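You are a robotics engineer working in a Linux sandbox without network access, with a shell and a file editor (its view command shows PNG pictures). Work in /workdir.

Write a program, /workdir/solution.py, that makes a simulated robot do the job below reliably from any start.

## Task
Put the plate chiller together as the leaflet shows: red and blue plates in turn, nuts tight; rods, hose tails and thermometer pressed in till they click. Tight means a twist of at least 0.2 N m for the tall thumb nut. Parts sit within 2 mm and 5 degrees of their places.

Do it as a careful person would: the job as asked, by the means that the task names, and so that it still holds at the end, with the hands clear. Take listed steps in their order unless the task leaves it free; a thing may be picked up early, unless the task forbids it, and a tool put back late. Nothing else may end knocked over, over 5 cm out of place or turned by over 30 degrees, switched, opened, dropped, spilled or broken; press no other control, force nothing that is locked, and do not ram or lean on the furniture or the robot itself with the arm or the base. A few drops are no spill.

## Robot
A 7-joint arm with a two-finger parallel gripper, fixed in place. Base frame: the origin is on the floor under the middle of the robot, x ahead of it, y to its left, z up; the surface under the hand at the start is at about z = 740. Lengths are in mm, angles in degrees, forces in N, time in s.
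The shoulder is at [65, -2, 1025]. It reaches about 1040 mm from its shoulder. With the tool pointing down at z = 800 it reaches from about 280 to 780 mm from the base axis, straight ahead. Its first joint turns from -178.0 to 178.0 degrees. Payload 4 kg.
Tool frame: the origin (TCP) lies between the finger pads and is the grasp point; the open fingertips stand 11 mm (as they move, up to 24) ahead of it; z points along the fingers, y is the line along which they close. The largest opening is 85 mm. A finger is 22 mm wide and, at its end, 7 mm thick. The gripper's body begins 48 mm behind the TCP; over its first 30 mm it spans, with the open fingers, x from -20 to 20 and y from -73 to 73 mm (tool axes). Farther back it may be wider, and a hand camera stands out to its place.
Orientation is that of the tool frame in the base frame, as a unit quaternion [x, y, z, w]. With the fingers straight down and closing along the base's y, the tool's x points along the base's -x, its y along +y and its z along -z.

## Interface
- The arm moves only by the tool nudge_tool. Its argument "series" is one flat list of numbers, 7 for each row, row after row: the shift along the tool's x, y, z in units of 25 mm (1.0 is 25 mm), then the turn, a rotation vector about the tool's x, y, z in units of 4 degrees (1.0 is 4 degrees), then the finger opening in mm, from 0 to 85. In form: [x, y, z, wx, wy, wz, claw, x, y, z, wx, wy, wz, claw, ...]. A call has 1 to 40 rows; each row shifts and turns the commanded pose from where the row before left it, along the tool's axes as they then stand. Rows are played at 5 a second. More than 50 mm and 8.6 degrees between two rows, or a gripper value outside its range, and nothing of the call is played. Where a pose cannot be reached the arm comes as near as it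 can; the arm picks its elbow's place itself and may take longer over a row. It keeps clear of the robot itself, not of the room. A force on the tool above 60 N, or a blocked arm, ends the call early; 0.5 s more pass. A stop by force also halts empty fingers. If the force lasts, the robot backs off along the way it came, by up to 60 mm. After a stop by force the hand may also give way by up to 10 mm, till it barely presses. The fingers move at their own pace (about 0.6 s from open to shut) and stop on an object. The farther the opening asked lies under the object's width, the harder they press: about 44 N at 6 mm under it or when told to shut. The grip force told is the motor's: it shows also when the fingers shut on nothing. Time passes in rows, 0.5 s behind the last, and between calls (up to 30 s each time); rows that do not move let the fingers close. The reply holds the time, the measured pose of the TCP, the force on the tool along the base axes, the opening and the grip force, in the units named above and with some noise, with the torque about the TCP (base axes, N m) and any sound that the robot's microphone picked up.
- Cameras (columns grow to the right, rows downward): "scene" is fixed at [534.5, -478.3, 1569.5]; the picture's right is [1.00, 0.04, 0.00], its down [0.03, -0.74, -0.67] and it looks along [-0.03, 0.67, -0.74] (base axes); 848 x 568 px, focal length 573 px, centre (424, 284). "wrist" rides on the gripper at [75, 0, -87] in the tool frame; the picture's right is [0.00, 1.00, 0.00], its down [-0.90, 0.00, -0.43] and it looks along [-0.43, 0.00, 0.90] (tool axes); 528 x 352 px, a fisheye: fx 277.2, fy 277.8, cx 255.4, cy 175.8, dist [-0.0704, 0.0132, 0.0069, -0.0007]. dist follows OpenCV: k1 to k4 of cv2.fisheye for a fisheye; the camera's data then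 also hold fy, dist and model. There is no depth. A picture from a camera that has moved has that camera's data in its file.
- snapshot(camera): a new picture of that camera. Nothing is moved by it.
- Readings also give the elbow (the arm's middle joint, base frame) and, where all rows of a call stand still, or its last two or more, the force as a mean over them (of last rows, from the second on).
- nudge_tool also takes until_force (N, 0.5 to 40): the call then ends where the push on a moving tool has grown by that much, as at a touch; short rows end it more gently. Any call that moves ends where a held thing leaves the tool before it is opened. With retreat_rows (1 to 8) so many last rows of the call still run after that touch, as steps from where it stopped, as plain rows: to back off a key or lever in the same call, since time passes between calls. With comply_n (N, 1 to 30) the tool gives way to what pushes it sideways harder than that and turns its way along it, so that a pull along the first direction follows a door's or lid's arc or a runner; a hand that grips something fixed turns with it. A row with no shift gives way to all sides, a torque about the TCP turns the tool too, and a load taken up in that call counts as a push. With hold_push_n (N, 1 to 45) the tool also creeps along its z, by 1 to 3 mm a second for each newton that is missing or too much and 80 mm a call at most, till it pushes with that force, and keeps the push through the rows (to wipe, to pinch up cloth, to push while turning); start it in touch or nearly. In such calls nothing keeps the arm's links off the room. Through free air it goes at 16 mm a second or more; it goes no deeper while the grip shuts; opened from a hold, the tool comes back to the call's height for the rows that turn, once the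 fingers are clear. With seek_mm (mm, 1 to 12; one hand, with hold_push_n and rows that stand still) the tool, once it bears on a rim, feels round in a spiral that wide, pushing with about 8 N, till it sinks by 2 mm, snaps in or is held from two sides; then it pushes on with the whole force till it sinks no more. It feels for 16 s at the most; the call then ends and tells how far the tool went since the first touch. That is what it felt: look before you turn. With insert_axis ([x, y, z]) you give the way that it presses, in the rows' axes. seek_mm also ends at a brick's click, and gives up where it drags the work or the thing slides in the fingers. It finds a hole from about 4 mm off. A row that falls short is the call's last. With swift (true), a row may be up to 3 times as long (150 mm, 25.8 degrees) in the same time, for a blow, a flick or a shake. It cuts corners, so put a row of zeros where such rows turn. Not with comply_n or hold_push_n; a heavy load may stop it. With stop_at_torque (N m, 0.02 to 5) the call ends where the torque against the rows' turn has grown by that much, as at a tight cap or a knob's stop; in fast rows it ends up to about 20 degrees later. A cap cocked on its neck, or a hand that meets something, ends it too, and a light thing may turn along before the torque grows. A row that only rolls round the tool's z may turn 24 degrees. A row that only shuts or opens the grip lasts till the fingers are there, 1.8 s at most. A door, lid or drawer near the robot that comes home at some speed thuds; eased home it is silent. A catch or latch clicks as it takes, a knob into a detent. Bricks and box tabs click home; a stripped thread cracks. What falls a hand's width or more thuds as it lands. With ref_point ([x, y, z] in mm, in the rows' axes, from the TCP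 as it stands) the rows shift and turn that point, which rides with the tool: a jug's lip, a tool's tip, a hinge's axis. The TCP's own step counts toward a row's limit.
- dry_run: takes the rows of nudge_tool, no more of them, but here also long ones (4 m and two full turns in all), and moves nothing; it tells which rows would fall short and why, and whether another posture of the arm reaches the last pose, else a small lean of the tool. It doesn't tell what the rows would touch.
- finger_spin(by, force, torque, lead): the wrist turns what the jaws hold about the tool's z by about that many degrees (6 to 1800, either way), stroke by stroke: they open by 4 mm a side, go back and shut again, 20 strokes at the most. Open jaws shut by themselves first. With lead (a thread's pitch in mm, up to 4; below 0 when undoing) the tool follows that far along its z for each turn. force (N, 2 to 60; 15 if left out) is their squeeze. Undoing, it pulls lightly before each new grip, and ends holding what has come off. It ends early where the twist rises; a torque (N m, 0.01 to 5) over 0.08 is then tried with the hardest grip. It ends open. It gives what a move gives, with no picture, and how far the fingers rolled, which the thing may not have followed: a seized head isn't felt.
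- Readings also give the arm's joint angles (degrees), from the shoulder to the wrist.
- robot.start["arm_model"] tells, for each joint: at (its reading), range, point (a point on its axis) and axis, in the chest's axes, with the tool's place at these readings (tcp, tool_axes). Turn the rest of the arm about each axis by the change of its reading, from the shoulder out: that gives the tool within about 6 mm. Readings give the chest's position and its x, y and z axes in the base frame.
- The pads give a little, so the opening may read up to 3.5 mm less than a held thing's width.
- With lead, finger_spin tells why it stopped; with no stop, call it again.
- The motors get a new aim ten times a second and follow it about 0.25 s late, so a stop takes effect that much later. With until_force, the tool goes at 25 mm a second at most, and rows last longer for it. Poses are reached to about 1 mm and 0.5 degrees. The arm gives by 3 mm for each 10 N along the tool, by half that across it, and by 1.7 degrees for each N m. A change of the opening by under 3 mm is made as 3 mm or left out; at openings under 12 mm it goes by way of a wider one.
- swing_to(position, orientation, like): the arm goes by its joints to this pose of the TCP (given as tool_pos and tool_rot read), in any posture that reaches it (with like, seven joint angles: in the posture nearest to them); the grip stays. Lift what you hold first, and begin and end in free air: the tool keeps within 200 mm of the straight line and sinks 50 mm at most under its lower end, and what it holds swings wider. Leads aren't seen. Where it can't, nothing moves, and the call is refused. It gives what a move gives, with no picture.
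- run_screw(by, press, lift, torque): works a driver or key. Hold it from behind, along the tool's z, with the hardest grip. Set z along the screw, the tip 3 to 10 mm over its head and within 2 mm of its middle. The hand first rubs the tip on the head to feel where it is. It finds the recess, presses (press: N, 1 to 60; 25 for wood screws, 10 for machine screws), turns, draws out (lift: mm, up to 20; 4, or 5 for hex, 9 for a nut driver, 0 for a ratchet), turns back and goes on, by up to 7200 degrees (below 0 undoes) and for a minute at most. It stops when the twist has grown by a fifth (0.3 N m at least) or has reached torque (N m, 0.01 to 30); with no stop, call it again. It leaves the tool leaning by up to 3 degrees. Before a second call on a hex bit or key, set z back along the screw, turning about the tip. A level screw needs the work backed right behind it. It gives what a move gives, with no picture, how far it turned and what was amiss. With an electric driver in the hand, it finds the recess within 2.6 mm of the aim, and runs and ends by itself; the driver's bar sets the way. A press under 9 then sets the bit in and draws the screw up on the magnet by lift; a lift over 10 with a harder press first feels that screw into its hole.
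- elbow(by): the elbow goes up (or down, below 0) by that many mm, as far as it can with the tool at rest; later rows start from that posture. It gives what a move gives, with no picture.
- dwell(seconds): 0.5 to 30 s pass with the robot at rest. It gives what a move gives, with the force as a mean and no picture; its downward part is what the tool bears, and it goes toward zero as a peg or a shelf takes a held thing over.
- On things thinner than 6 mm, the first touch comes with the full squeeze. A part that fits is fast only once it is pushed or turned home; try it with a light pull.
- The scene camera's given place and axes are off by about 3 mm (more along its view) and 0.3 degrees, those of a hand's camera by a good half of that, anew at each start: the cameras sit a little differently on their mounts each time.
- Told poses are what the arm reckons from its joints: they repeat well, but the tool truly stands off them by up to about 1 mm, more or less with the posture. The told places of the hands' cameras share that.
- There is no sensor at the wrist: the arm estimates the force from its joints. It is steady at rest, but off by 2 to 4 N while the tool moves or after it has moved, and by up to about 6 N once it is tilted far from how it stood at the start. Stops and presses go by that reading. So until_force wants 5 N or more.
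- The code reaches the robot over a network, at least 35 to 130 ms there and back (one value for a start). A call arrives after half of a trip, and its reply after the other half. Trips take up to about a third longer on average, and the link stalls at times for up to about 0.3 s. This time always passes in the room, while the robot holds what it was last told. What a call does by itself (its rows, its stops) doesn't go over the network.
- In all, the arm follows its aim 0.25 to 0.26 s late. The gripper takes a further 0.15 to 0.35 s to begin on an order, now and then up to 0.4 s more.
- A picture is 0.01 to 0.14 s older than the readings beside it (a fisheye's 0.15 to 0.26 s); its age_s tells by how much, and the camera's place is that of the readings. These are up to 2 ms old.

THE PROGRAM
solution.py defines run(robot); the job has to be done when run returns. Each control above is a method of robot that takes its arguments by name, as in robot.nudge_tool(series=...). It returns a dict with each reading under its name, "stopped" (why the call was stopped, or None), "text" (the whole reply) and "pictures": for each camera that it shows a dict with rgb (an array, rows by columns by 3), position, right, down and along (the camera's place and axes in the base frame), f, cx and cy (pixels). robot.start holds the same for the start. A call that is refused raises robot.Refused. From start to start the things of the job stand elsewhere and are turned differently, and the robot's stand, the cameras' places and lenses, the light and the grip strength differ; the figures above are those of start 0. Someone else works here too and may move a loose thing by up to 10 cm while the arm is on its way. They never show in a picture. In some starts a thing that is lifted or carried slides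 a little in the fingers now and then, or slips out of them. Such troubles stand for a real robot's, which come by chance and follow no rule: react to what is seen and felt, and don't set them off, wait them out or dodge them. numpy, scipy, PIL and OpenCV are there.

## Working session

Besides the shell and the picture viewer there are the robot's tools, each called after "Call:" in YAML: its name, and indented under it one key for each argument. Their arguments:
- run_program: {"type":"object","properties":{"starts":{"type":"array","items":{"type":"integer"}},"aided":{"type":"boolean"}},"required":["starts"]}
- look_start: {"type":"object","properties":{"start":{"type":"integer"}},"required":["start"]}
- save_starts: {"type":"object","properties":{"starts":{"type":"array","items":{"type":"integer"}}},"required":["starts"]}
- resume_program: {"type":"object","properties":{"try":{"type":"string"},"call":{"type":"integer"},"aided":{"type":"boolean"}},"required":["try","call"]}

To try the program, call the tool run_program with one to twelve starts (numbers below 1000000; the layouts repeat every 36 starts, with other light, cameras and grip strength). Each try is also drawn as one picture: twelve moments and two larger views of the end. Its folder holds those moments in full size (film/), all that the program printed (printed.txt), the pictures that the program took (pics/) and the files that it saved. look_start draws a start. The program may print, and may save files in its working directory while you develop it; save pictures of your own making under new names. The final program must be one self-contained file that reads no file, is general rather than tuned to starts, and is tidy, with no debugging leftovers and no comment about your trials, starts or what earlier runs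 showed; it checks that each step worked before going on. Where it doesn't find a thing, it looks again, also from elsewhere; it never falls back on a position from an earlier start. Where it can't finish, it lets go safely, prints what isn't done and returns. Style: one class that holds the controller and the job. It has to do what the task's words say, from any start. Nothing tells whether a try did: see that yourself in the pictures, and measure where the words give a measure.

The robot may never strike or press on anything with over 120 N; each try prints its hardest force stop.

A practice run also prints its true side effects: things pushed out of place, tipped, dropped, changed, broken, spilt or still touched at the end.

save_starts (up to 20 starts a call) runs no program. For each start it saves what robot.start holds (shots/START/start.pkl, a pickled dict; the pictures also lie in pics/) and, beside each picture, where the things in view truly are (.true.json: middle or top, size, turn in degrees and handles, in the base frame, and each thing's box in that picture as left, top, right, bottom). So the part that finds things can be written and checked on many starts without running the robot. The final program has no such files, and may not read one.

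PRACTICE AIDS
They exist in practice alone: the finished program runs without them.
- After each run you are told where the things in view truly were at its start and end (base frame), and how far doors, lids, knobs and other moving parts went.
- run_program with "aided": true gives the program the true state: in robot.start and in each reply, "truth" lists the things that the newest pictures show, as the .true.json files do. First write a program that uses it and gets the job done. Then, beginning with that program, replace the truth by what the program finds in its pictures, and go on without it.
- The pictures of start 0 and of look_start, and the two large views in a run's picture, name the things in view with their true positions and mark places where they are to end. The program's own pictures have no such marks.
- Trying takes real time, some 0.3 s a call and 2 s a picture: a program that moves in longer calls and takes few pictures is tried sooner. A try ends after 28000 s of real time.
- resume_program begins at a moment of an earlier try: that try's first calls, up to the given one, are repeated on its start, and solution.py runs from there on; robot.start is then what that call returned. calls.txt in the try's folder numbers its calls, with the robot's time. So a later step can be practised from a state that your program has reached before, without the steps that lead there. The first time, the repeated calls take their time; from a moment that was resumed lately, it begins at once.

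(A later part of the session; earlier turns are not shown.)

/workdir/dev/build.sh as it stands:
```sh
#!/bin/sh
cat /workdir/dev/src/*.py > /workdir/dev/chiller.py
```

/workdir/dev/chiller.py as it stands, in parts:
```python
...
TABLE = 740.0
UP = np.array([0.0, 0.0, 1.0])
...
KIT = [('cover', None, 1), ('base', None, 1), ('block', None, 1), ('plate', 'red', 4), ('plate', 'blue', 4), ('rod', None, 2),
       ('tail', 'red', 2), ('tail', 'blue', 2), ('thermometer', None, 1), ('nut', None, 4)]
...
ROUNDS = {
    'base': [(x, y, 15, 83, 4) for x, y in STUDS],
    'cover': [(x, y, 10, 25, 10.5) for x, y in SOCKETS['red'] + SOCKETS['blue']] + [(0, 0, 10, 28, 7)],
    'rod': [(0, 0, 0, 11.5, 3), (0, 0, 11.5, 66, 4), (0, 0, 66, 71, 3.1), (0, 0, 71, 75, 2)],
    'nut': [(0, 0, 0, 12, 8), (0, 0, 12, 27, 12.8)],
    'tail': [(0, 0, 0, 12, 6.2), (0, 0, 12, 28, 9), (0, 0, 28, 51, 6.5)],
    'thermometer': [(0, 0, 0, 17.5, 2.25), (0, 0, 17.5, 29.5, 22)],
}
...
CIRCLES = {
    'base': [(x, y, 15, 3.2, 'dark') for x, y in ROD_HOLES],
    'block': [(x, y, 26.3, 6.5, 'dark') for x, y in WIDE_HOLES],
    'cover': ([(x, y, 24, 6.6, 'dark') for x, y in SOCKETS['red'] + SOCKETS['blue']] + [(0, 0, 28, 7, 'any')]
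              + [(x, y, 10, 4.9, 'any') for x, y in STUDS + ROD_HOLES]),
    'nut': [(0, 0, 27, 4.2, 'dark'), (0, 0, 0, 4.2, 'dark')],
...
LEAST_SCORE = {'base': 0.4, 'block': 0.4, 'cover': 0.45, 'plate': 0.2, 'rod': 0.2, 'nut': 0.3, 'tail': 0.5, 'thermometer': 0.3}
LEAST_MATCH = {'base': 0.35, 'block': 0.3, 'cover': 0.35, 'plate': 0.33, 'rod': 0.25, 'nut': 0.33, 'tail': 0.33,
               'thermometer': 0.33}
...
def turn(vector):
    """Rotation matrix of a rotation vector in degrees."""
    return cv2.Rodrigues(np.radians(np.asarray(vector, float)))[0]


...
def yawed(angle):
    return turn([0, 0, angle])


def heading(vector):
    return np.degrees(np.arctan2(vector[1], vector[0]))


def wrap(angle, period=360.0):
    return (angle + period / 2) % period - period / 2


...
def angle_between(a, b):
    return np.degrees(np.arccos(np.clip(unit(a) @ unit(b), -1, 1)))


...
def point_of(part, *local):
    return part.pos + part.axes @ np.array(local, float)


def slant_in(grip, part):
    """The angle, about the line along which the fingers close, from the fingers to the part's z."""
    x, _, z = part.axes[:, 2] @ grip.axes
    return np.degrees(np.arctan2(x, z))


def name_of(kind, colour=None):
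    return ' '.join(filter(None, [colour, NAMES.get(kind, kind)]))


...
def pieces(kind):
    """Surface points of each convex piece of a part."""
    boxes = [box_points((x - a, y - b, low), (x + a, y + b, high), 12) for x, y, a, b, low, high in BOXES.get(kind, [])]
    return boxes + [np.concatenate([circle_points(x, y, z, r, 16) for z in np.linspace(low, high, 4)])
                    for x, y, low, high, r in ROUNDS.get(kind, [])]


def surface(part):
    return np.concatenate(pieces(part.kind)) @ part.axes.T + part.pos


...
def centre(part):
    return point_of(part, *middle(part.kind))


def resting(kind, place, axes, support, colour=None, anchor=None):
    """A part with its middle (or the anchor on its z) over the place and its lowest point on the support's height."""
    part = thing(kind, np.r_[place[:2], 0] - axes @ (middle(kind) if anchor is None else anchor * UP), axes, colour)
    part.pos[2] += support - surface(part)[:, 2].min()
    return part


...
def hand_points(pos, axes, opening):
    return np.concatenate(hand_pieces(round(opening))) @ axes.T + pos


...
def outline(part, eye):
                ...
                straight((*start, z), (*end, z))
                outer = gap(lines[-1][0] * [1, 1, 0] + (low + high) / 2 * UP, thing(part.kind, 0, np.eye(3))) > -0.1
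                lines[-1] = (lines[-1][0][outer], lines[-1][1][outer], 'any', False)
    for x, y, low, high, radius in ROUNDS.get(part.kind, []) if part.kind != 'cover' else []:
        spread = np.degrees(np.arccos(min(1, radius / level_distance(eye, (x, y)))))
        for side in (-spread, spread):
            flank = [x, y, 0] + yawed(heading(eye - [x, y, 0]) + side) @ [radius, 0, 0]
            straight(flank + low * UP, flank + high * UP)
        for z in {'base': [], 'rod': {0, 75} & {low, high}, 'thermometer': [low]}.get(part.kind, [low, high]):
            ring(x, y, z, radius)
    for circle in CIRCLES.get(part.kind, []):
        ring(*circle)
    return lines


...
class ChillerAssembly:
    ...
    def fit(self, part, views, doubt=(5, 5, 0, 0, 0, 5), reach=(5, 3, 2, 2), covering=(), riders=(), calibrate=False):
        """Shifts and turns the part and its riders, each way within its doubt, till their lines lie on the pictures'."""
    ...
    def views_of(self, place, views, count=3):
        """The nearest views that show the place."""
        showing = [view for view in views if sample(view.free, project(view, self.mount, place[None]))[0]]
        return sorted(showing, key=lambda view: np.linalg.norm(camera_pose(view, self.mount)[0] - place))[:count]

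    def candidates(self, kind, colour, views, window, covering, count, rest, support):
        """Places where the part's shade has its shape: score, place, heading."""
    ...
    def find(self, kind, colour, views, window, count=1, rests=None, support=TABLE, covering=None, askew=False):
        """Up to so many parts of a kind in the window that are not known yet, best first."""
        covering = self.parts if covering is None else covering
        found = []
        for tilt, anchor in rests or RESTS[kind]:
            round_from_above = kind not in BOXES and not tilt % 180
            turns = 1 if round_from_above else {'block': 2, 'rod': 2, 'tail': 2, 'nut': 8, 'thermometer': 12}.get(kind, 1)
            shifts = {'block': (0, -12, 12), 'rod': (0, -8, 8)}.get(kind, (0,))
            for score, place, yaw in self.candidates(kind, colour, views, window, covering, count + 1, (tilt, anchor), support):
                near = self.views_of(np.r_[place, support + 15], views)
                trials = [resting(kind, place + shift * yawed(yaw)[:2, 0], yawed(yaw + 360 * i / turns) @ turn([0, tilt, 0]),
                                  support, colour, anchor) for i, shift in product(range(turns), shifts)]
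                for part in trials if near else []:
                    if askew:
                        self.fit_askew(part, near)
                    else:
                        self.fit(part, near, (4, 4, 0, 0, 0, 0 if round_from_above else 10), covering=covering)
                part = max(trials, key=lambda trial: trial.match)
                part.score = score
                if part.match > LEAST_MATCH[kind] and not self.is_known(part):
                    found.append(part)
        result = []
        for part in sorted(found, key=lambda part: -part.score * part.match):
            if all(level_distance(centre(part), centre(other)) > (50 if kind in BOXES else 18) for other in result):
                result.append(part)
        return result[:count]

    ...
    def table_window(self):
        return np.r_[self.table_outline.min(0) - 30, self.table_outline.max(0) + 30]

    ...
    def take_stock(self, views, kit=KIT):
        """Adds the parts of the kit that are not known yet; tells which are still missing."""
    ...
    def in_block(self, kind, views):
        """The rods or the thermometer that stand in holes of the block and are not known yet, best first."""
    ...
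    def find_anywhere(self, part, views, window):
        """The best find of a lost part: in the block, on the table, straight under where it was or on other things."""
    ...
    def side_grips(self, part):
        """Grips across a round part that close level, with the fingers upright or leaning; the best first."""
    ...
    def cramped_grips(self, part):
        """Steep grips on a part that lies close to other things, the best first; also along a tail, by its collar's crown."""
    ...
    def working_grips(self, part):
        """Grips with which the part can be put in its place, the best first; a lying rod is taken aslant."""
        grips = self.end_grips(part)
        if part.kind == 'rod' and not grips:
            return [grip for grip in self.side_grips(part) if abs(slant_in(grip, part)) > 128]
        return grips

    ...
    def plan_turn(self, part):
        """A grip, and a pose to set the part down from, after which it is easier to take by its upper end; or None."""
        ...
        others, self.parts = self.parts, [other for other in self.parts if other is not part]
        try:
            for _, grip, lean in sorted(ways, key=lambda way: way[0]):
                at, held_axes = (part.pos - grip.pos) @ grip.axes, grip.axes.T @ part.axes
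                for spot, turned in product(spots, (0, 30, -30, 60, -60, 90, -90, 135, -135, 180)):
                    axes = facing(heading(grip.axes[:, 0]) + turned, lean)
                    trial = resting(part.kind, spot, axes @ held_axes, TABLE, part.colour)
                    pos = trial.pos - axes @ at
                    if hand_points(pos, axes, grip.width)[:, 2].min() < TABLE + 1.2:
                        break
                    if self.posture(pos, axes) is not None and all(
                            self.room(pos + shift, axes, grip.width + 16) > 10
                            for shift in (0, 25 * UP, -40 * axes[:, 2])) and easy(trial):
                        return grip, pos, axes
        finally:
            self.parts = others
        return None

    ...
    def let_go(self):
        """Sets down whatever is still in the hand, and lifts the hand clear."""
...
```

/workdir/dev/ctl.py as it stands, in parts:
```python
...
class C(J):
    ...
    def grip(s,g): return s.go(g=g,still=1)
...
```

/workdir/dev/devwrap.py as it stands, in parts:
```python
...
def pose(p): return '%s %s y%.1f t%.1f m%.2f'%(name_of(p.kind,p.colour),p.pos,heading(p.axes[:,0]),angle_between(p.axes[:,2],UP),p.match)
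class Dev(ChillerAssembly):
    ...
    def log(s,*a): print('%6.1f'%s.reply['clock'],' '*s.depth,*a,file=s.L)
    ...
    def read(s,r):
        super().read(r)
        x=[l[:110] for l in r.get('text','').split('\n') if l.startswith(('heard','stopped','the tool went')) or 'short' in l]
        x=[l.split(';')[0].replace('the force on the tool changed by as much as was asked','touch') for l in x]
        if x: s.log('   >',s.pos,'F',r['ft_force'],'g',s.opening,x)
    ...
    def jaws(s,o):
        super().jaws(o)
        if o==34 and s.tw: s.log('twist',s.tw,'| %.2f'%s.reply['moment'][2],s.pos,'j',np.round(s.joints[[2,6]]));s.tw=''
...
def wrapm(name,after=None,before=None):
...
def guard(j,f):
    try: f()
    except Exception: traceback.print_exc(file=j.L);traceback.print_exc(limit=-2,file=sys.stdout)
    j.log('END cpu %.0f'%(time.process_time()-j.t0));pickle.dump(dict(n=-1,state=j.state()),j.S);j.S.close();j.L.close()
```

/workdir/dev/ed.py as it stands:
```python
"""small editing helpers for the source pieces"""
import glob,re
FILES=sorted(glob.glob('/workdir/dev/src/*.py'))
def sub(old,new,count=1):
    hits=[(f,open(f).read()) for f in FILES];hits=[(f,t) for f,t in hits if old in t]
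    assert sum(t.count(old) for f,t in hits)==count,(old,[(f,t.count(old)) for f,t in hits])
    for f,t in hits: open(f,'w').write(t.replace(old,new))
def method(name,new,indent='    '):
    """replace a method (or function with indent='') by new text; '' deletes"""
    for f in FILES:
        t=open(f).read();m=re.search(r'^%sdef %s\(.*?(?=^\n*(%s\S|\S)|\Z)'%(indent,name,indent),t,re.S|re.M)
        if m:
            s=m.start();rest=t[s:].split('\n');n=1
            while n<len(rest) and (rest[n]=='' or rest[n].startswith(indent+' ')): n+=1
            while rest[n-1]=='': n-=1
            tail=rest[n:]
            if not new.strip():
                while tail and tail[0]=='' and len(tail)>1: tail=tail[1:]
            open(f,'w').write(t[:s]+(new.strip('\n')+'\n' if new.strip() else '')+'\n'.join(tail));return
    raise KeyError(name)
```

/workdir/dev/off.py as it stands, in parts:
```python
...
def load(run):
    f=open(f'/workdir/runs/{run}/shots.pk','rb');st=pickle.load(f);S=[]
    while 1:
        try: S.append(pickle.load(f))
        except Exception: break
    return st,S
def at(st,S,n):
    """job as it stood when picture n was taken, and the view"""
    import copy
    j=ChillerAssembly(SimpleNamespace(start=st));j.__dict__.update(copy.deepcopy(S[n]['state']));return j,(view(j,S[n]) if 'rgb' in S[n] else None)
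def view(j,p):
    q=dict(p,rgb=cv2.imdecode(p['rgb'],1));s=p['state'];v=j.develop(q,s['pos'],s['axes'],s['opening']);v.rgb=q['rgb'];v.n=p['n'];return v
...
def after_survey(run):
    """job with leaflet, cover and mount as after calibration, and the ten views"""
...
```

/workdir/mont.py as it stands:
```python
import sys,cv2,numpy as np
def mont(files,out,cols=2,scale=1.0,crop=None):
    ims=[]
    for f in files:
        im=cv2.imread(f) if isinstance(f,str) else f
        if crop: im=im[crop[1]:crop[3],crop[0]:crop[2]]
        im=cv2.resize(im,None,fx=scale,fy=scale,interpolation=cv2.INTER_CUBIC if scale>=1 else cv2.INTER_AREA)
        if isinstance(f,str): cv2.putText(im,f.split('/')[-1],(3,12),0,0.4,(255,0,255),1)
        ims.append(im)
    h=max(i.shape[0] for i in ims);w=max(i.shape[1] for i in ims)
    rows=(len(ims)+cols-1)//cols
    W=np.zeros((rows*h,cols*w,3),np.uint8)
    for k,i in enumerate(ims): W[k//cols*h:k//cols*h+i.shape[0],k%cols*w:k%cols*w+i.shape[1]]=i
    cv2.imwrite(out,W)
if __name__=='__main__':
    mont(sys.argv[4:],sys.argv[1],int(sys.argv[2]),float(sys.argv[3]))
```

View /workdir/v/a.png

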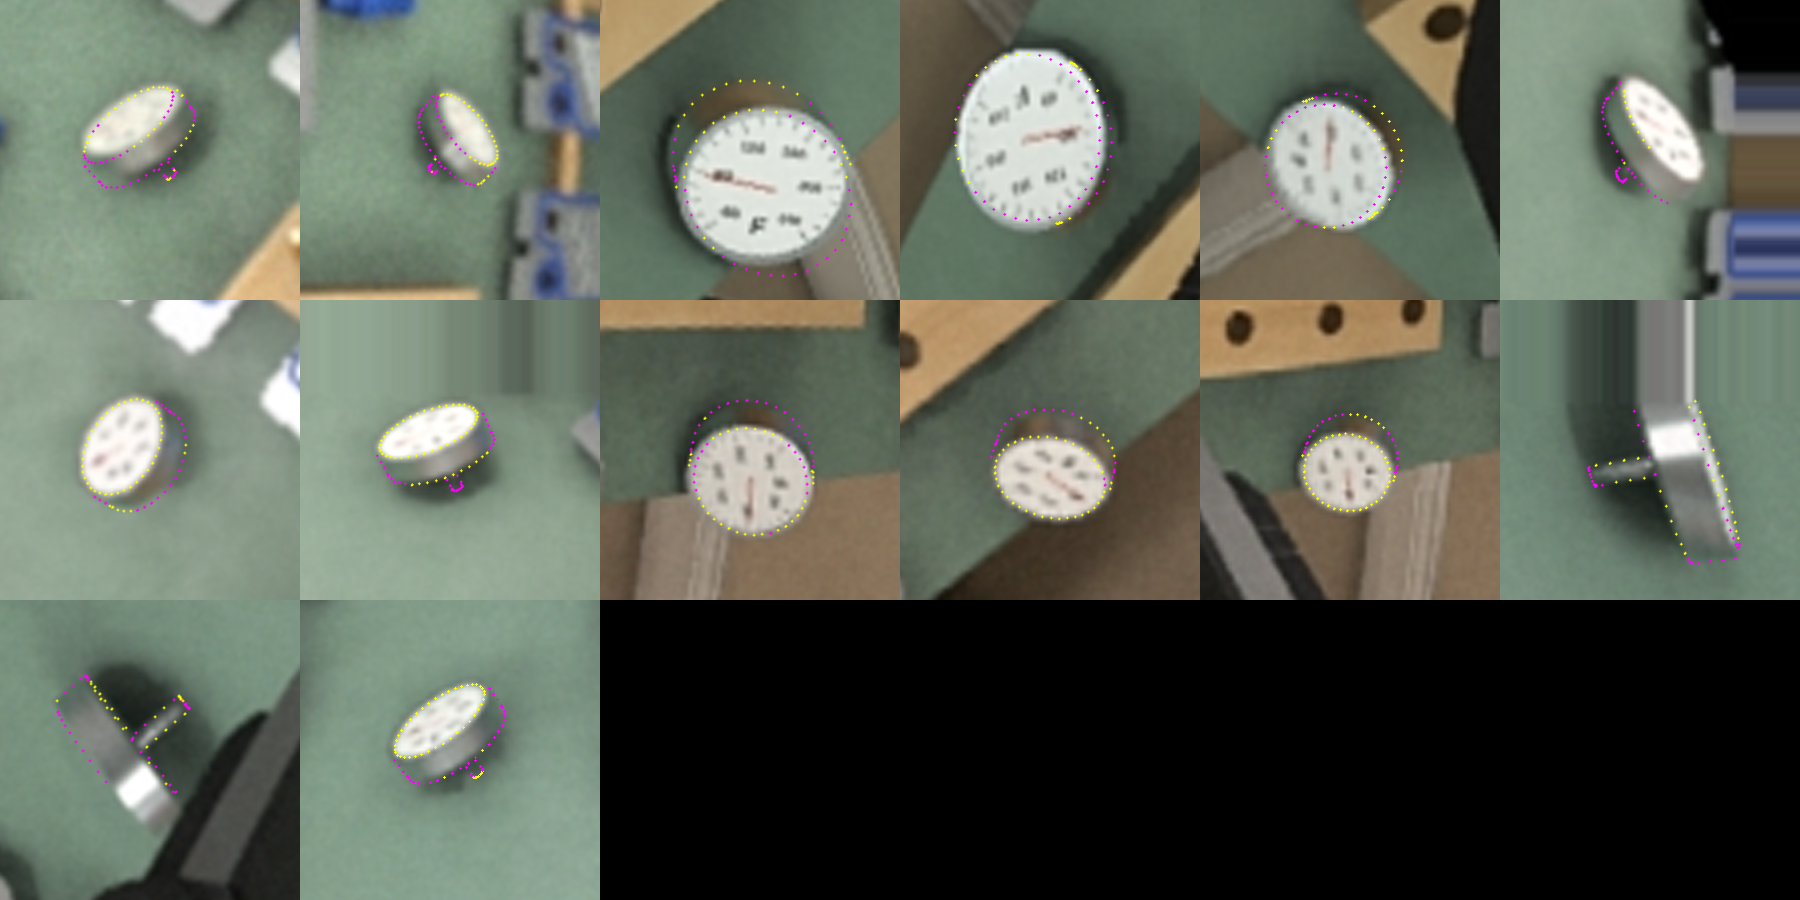

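```bash
cd /workdir; cat > /tmp/prep.py <<'E'
import sys; sys.path.insert(0,'/workdir/dev')
from off import *
for run in sys.argv[1:]:
    j,V,full=after_survey(run);j.take_stock(V,KIT[:8])
    c=list(j.candidates('thermometer',None,V,j.table_window(),j.parts,1,(43.6,28),TABLE))
    if any(j.in_block('thermometer',V)): continue
    pickle.dump((j.parts,j.mount,j.table_outline,c[0]),open(f'/tmp/th_{run}.pk','wb'))
E
ls runs | grep -E '^01[45]_' | xargs -n 8 -P 2 python3 /tmp/prep.py
cat > /tmp/a.py <<'E'
import sys; sys.path.insert(0,'/workdir/dev')
from off import *
for f in sorted(glob.glob('/tmp/th_*.pk')):
    run=f[8:-3];j,V,full=after_survey(run);j.parts,j.mount,_,(sc,place,yaw)=pickle.load(open(f,'rb'))
    near=j.views_of(np.r_[place,755],V);out=[]
    for stages in ([((4,4,0,0,0,10),(5,3,2,2))],[((5,5,0,0,0,20),(9,6,4,3,2,2))],[((5,5,0,0,0,15),(8,5,3)),((3,3,0,0,0,10),(4,3,2,2))],[((4,4,0,0,0,10),(5,3,2,2))]*2):
        T=[resting('thermometer',place,yawed(yaw+30*i)@turn([0,43.6,0]),TABLE,None,28) for i in range(12)]
        for t in T:
            for d,r in stages: j.fit(t,near,d,r)
        b=max(T,key=lambda t:t.match);k=sum(abs(wrap(heading(t.axes[:,2])-heading(b.axes[:,2])))<6 for t in T)
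        out.append('%.2f h%4.0f n%d'%(b.match,heading(b.axes[:,2]),k))
    print(run,' | '.join(out),flush=True)
E
python3 /tmp/a.py
```

```text
014_start0 0.56 h 133 n1 | 0.56 h 126 n1 | 0.58 h 129 n2 | 0.56 h 133 n1
014_start2 0.48 h  34 n1 | 0.48 h  33 n3 | 0.48 h  33 n3 | 0.48 h  33 n2
015_start12 0.54 h  41 n2 | 0.54 h  40 n3 | 0.54 h  39 n3 | 0.54 h  40 n2
015_start14 0.39 h  95 n1 | 0.44 h 144 n2 | 0.44 h 147 n2 | 0.39 h  92 n1
015_start16 0.54 h-127 n2 | 0.54 h-128 n3 | 0.54 h-128 n3 | 0.54 h-128 n2
015_start17 0.57 h-146 n2 | 0.56 h-146 n3 | 0.56 h-146 n2 | 0.56 h-146 n2
015_start18 0.43 h  67 n1 | 0.43 h  66 n2 | 0.43 h  65 n2 | 0.43 h  66 n2
015_start19 0.28 h  -4 n1 | 0.56 h -25 n2 | 0.56 h -24 n2 | 0.56 h -26 n2
015_start24 0.51 h 162 n1 | 0.51 h 166 n2 | 0.52 h 166 n3 | 0.52 h 164 n1
015_start6 0.50 h  62 n1 | 0.50 h  64 n3 | 0.50 h  63 n3 | 0.49 h  62 n1
015_start7 0.49 h-136 n1 | 0.49 h-137 n3 | 0.49 h-138 n4 | 0.48 h-137 n2
```

```bash
cd /workdir; cat > /tmp/a.py <<'E'
import sys; sys.path.insert(0,'/workdir/dev')
from off import *
D=[]
for f in sorted(glob.glob('/tmp/th_015*.pk')):
    run=f[8:-3];j,V,full=after_survey(run);j.parts,j.mount,_,(sc,place,yaw)=pickle.load(open(f,'rb'))
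    st,S=load(run);t=next(p for s in S for p in s['state']['parts'] if p.kind=='thermometer')
    W=[]
    for n in range(10,len(S)-1):
        s=S[n]['state']
        if s['held'] is not None and s['held'].kind=='thermometer': break
        if np.linalg.norm(t.pos-s['pos'])<220 and s['held'] is None and len(W)<8: W.append(view(j,S[n]))
    v=j.views_of(centre(t),V+W,7)
    j.fit(t,v,(5,5,2,5,5,15),(8,5,3,2));D.append((run,j,t,v))
def score(p,show=0):
    ROUNDS['thermometer']=[(0,0,p[4],17.5,2.25),(0,0,p[0],p[1],p[2])];CIRCLES['thermometer']=[(0,0,29.5,p[3],'light')];pieces.cache_clear()
    r=[]
    for run,j,t,v in D:
        u=copy.deepcopy(t);r.append(j.fit(u,v,(3,3,3,6,6,6),reach=(3,2,2)))
        if show: print(run,'%.2f'%r[-1],'h %.0f'%heading(u.axes[:,2]),'tilt %.1f'%angle_between(u.axes[:,2],UP),'lowest %.1f'%surface(u)[:,2].min(),'face',point_of(u,0,0,29.5))
    return np.array(r)
p=np.array([17.5,29.5,22,20,0]);best=score(p,1);print(best*100)
for step in (1,.5):
  for i in (0,2,3,4):
    for sg in (1,-1):
        while 1:
            q=p.copy();q[i]+=sg*step*(1,1,.5,.4,1.5)[i];s=score(q)
            if s.mean()>best.mean(): p,best=q,s
            else: break
  print(p.round(2).tolist(),best*100,flush=True)
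score(p,1)
E
timeout 570 python3 /tmp/a.py
```

```text
015_start12 0.49 h 40 tilt 42.4 lowest 739.1 face [361.1  92.2 762.8]
015_start14 0.40 h 120 tilt 45.2 lowest 739.9 face [301.6 163.1 763.9]
015_start16 0.48 h -123 tilt 42.1 lowest 740.3 face [401.7 134.1 763.9]
015_start17 0.50 h -147 tilt 43.6 lowest 739.3 face [434.6  97.5 763.1]
015_start18 0.44 h 65 tilt 44.2 lowest 740.4 face [366.8 419.8 764.3]
015_start19 0.60 h -24 tilt 42.7 lowest 739.6 face [ 459.6 -348.5  763.3]
015_start24 0.52 h 169 tilt 43.7 lowest 740.1 face [430.  -15.7 764. ]
015_start6 0.54 h 62 tilt 43.9 lowest 739.5 face [612.5 231.3 763.4]
015_start7 0.44 h -137 tilt 43.5 lowest 739.0 face [622.4 222.9 762.9]
[49.3 39.8 47.6 50.4 44.2 59.7 52.1 54.5 43.8]
[19.5, 29.5, 21.5, 20.0, 9.0] [58.3 47.7 57.1 59.6 55.7 69.7 63.2 75.  49.7]
[19.5, 29.5, 21.5, 20.0, 9.0] [58.3 47.7 57.1 59.6 55.7 69.7 63.2 75.  49.7]
015_start12 0.58 h 39 tilt 42.3 lowest 741.1 face [361.1  92.6 762.9]
015_start14 0.48 h 120 tilt 42.3 lowest 741.2 face [302.3 162.5 763.1]
015_start16 0.57 h -128 tilt 42.6 lowest 741.2 face [401.3 134.5 763.1]
015_start17 0.60 h -146 tilt 43.0 lowest 741.7 face [434.9  97.7 763.7]
015_start18 0.56 h 66 tilt 42.3 lowest 741.5 face [366.1 419.7 763.3]
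015_start19 0.70 h -24 tilt 42.5 lowest 741.4 face [ 459.5 -348.5  763.3]
015_start24 0.63 h 168 tilt 43.2 lowest 742.3 face [430.4 -15.6 764.3]
015_start6 0.75 h 62 tilt 42.6 lowest 741.5 face [612.1 231.  763.4]
015_start7 0.50 h -137 tilt 43.1 lowest 740.9 face [622.4 223.  762.8]
```

```bash
cd /workdir; cat > /tmp/e.py <<'E'
import sys; sys.path.insert(0,'/workdir/dev')
from ed import *
sub("[(0, 0, 0, 17.5, 2.25), (0, 0, 17.5, 29.5, 22)]","[(0, 0, 0, 19.3, 2.25), (0, 0, 19.3, 29.5, 21.6)]")
sub("43.6","42.6",2)
sub("'thermometer': [low]}","'thermometer': {low} - {0}}")
sub("'block': 0.3, 'cover': 0.35, 'plate': 0.33, 'rod': 0.25,","'block': 0.35, 'cover': 0.35, 'plate': 0.33, 'rod': 0.31,")
sub("""                    else:
                        self.fit(part, near, (4, 4, 0, 0, 0, 0 if round_from_above else 10), covering=covering)
""","""                        continue
                    if kind == 'thermometer':
                        self.fit(part, near, (5, 5, 0, 0, 0, 15), (8, 5, 3), covering)
                    self.fit(part, near, (4, 4, 0, 0, 0, 0 if round_from_above else 10), covering=covering)
""")
E
python3 /tmp/e.py && sh dev/build.sh
cat > /tmp/a.py <<'E'
import sys; sys.path.insert(0,'/workdir/dev')
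from off import *
for f in sorted(glob.glob('/tmp/th_*.pk')):
    run=f[8:-3];j,V,full=after_survey(run);j.parts,j.mount,_,(sc,place,yaw)=pickle.load(open(f,'rb'))
    r=j.find('thermometer',None,V,j.table_window(),3)
    print(run,['%.2f %.2f h%.0f t%.0f %s'%(b.score,b.match,heading(b.axes[:,2]),angle_between(b.axes[:,2],UP),point_of(b,0,0,29.5)) for b in r],flush=True)
E
python3 /tmp/a.py
```

```text
014_start0 ['0.80 0.69 h129 t43 [691.7 253.6 763.2]']
014_start2 ['0.75 0.65 h33 t43 [624.  -69.8 763.2]', '0.48 0.47 h84 t43 [783.4 678.6 763.2]', '0.41 0.35 h0 t180 [786.9 695.4 740. ]']
015_start12 ['0.81 0.68 h40 t43 [360.9  92.8 763.2]']
015_start14 ['0.63 0.43 h111 t43 [302.7 162.9 763.2]']
015_start16 ['0.73 0.66 h-128 t43 [401.3 134.6 763.2]']
015_start17 ['0.74 0.67 h-145 t43 [434.8  96.8 763.2]']
015_start18 ['0.64 0.58 h65 t43 [367.  419.7 763.2]']
015_start19 ['0.73 0.70 h-23 t43 [ 459.4 -348.9  763.2]', '0.42 0.38 h0 t180 [ 855.7 -342.1  740. ]']
015_start24 ['0.75 0.64 h164 t43 [430.7 -15.9 763.2]']
015_start6 ['0.77 0.70 h62 t43 [612.1 230.9 763.2]']
015_start7 ['0.76 0.58 h-135 t43 [622.2 223.6 763.2]']
```

```bash
cd /workdir; cat >> dev/devwrap.py <<'E'
wrapm('find_anywhere',lambda s,r,p,v,w:'%s views %s cpu %.0f'%(pose(r) if r else None,[x.n for x in v],time.process_time()-s.t0))
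class Drop(Dev):
    """lets parts fall on purpose, to practise finding them again"""
    P={'rod':.4,'plate':.17,'cover':.4,'nut':.35,'tail':.12,'thermometer':.4}
    armed=False;rng=None;dropped=()
    def travel(s,*a,**k):
        if s.rng is None: s.rng=np.random.default_rng(int(s.robot.start['pictures']['scene']['rgb'].sum())+s.SEED)
        s.armed=s.held is not None and not any(s.held is p for p in s.dropped) and s.rng.random()<s.P[s.held.kind]
        try: return super().travel(*a,**k)
        finally: s.armed=False
    SEED=0
    def send(s,rows,**o):
        if s.armed and len(rows)>5:
            s.armed=False;s.dropped+=(s.held,)
            n=min(len(rows),36);k=int(n*s.rng.uniform(.7 if s.rng.random()<.5 else .1,1))
            s.log('DROP',pose(s.held),'row',k,'of',len(rows))
            rows=[list(r) for r in rows[:k+4]]+[[0]*7]*2
            for r in rows[max(k-2,0):]: r[6]=min(85,s.opening+16)
            s.read(s.robot.nudge_tool(series=[float(v) for r in rows for v in r]))
            lost,s.held=s.held,None;lost.seen=False
            s.jaws(0);s.aim,s.aim_axes=s.pos,s.axes
            raise RuntimeError(f'the {name_of(lost.kind, lost.colour)} was let fall')
        return super().send(rows,**o)
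    def attempt(s,step,tries=3): return super().attempt(step,min(tries,5))
    def tighten(s,nut): return 0
    def install(s,kind,colour,put):
        try: return super().install(kind,colour,put)
        except RuntimeError as e:
            s.log('!! GIVEN UP',kind,e);print('GIVEN UP',kind,e)
            s.let_go()
            bad=[p for p in s.parts if p.kind==kind and not p.fixed and colour in (None,p.colour)]
            bad.sort(key=lambda p:not any(p is q for q in s.dropped))
            s.parts=[p for p in s.parts if p is not bad[0]]
            if kind in('tail','cover','plate'): raise
E
cat > solution.py <<'E'
import sys
sys.path.insert(0,'/workdir/dev')
from devwrap import *
def run(robot):
    j=Drop(robot);guard(j,j.run)
E
python3 - <<'E'
import sys; sys.path.insert(0,'/workdir/dev')
from off import *
import devwrap
st,S=load('015_start6');j,v=at(st,S,26)
for p in j.parts:
    if p.kind=='tail' and not p.fixed:
        t=time.time();g=j.cramped_grips(p);print(p.colour,[(x.width,round(x.cost,1)) for x in g[:5]],time.time()-t) if hasattr(p,'misses') else None
for p in j.parts: p.misses=0
for p in j.parts:
    if p.kind=='tail' and not p.fixed:
        t=time.time();g=j.cramped_grips(p);print(p.colour,[(x.width,round(x.cost,1)) for x in g[:5]],j.plan_turn(p) is not None,time.time()-t)
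r=resting('rod',[480,300.],yawed(30)@turn([0,90,0]),TABLE);j.parts=[q for q in j.parts if q.kind in('leaflet',)]+[r]
print([(round(slant_in(g,r)),round(g.cost,1),round(hand_points(g.pos,g.axes,8)[:,2].min(),1)) for g in j.working_grips(r)])
r=resting('plate',[480,300.],yawed(30),TABLE,'red');j.parts[-1]=r
print([(round(g.cost,1),round(hand_points(g.pos,g.axes,56)[:,2].min(),1)) for g in j.working_grips(r)])
for k,t in (('nut',180),('nut',90),('thermometer',180)):
    r=resting(k,[480,300.],yawed(30)@turn([0,t,0]),TABLE);j.parts[-1]=r
    g,pos,axes=j.plan_turn(r);print(k,t,angle_between(g.axes[:,2],-UP),angle_between(axes[:,2],-UP),angle_between((axes@g.axes.T@r.axes)[:,2],UP))
E
```

```text
Traceback (most recent call last):
  File "<stdin>", line 7, in <module>
  File "/workdir/dev/chiller.py", line 1048, in cramped_grips
    grips.append(self.rated(part, place - axes @ [x, y, fingertip(width) - depth], axes, width, cost))
                 ~~~~~~~~~~^^^^^^^^^^^^^^^^^^^^^^^^^^^^^^^^^^^^^^^^^^^^^^^^^^^^^^^^^^^^^^^^^^^^^^^^^^
  File "/workdir/dev/chiller.py", line 990, in rated
    need = 1.5 + 1.5 * part.misses
                       ^^^^^^^^^^^
AttributeError: 'types.SimpleNamespace' object has no attribute 'misses'
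```

```bash
cd /workdir; python3 - <<'E'
t=open('dev/off.py').read()
t=t.replace("j.__dict__.update(copy.deepcopy(S[n]['state']));return","j.__dict__.update(copy.deepcopy(S[n]['state']));[vars(p).setdefault(k,0) for p in j.parts for k in('misses','screwed')];return")
open('dev/off.py','w').write(t)
E
python3 - <<'E'
import sys; sys.path.insert(0,'/workdir/dev')
from off import *
import devwrap
st,S=load('015_start6');j,v=at(st,S,26)
for p in j.parts:
    if p.kind=='tail' and not p.fixed:
        t=time.time();g=j.cramped_grips(p);print(p.colour,[(x.width,round(x.cost,1)) for x in g[:5]],j.plan_turn(p) is not None,time.time()-t)
r=resting('rod',[480,300.],yawed(30)@turn([0,90,0]),TABLE);j.parts=[q for q in j.parts if q.kind in('leaflet',)]+[r]
print([(round(slant_in(g,r)),round(g.cost,1),round(hand_points(g.pos,g.axes,8)[:,2].min(),1)) for g in j.working_grips(r)])
r=resting('plate',[480,300.],yawed(30),TABLE,'red');j.parts[-1]=r
print([(round(g.cost,1),round(hand_points(g.pos,g.axes,56)[:,2].min(),1)) for g in j.working_grips(r)])
for k,t in (('nut',180),('nut',90),('thermometer',180)):
    r=resting(k,[480,300.],yawed(30)@turn([0,t,0]),TABLE);j.parts[-1]=r
    pl=j.plan_turn(r)
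    if pl is None: print(k,t,None);continue
    g,pos,axes=pl;print(k,t,angle_between(g.axes[:,2],-UP),angle_between(axes[:,2],-UP),angle_between((axes@g.axes.T@r.axes)[:,2],UP))
E
```

```text
red [(16, np.float64(9.4)), (16, np.float64(10.1)), (16, np.float64(11.2)), (16, np.float64(11.9)), (16, np.float64(14.1))] True 1.6338634490966797
[]
[(np.float64(20.4), np.float64(742.5))]
nut 180 None
nut 90 35.0000001636537 55.00000008023788 0.0036237034220402906
thermometer 180 None
```

```bash
cd /workdir; python3 - <<'E'
import sys; sys.path.insert(0,'/workdir/dev')
from off import *
st,S=load('015_start6');j,v=at(st,S,26)
j.parts=[q for q in j.parts if q.kind in('leaflet',)]+[None]
for h in (30,120,210):
    r=resting('rod',[400,250.],yawed(h)@turn([0,90,0]),TABLE);j.parts[-1]=r
    print([(round(slant_in(g,r)),round(g.cost,1),round(hand_points(g.pos,g.axes,8)[:,2].min(),1)) for g in j.side_grips(r) if slant_in(g,r)<-100 or slant_in(g,r)>100][:30:2])
for k,t in (('nut',180),('thermometer',180)):
    r=resting(k,[400,250.],yawed(30)@turn([0,t,0]),TABLE);j.parts[-1]=r
    print(k,sorted({(round(slant_in(g,r)),round(hand_points(g.pos,g.axes,g.width)[:,2].min(),1)) for g in j.side_grips(r)}),j.plan_turn(r) is not None)
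E
```

```text
[(105, np.float64(1.6), np.float64(741.8)), (115, np.float64(2.6), np.float64(741.8)), (125, np.float64(3.6), np.float64(741.8)), (135, np.float64(4.6), np.float64(741.8)), (105, np.float64(6.6), np.float64(741.8)), (115, np.float64(7.6), np.float64(741.8)), (125, np.float64(8.6), np.float64(741.8)), (135, np.float64(9.6), np.float64(741.8))]
[(105, np.float64(3.2), np.float64(741.8)), (115, np.float64(4.1), np.float64(741.8)), (-105, np.float64(4.6), np.float64(741.8)), (-110, np.float64(5.4), np.float64(741.8)), (135, np.float64(6.1), np.float64(741.8)), (140, np.float64(6.6), np.float64(741.8)), (-125, np.float64(7.4), np.float64(741.8)), (105, np.float64(8.1), np.float64(741.8)), (110, np.float64(8.6), np.float64(741.8)), (120, np.float64(9.6), np.float64(741.8)), (125, np.float64(10.1), np.float64(741.8)), (130, np.float64(10.5), np.float64(741.8)), (-115, np.float64(11.1), np.float64(741.8)), (-120, np.float64(11.8), np.float64(741.8)), (-130, np.float64(13.0), np.float64(741.8))]
[(-105, np.float64(6.3), np.float64(741.8)), (105, np.float64(8.4), np.float64(741.8)), (-120, np.float64(10.7), np.float64(741.8)), (-105, np.float64(12.9), np.float64(741.8)), (-115, np.float64(14.1), np.float64(741.8))]
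nut [(-45, np.float64(741.8)), (-35, np.float64(741.8)), (-25, np.float64(741.8)), (0, np.float64(741.8)), (30, np.float64(741.8)), (45, np.float64(741.8))] False
thermometer [(-45, np.float64(741.8)), (-35, np.float64(741.8)), (-25, np.float64(741.8)), (0, np.float64(741.8)), (30, np.float64(741.8)), (45, np.float64(741.8))] False
```

```bash
cd /workdir; cat > /tmp/e.py <<'E'
import sys; sys.path.insert(0,'/workdir/dev')
from ed import *
sub("'thermometer': (42.6, 72)}","'thermometer': (42.6,)}")
sub("'thermometer': [(42.6, 28), (180, 17)]","'thermometer': [(42.6, 28)]")
sub("""                    if hand_points(pos, axes, grip.width)[:, 2].min() < TABLE + 1.2:
                        break
""","""                    fall = max(0, TABLE + 1.3 - hand_points(pos, axes, grip.width)[:, 2].min())
                    if fall > (7 if part.axes[2, 2] < -0.5 else 0.5):
                        break
                    pos = pos + fall * UP
""")
E
python3 /tmp/e.py && sh dev/build.sh; python3 - <<'E'
import sys; sys.path.insert(0,'/workdir/dev')
from off import *
st,S=load('015_start6');j,v=at(st,S,26)
j.parts=[q for q in j.parts if q.kind in('leaflet',)]+[None]
for k,t,h in (('nut',180,30),('rod',90,210),('rod',90,30)):
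    r=resting(k,[400,250.],yawed(h)@turn([0,t,0]),TABLE);j.parts[-1]=r
    pl=j.plan_turn(r)
    if pl is None: print(k,t,None);continue
    g,pos,axes=pl;print(k,t,angle_between(g.axes[:,2],-UP),angle_between(axes[:,2],-UP),angle_between((axes@g.axes.T@r.axes)[:,2],UP),pos)
# offline search test
st,S=load('015_start3');j,_=at(st,S,42);V=[view(j,S[i]) for i in (41,42)]
lost=resting('tail',[354,296.],np.eye(3),800,'red');t=time.time()
LEAST_MATCH['tail']=.4
f=j.find_anywhere(lost,V,np.tile(lost.pos[:2],2)+[-230,-230,230,230]);print(f.pos,f.match,time.time()-t)
E
python3 -m pyflakes dev/chiller.py 2>&1 | head
```

```text
nut 180 45.000000114591565 45.00000011459157 90.0 [418.4 240.1 765.9]
rod 90 0.0036237034220402906 0.0036237034220402906 90.0 [436.9 278.  766.1]
rod 90 0.0036237034220402906 0.0036237034220402906 90.0 [357.1 223.2 766.1]
[391.7 423.7 749. ] 0.540083363980343 4.922705411911011
python3.13: No module named pyflakes
```

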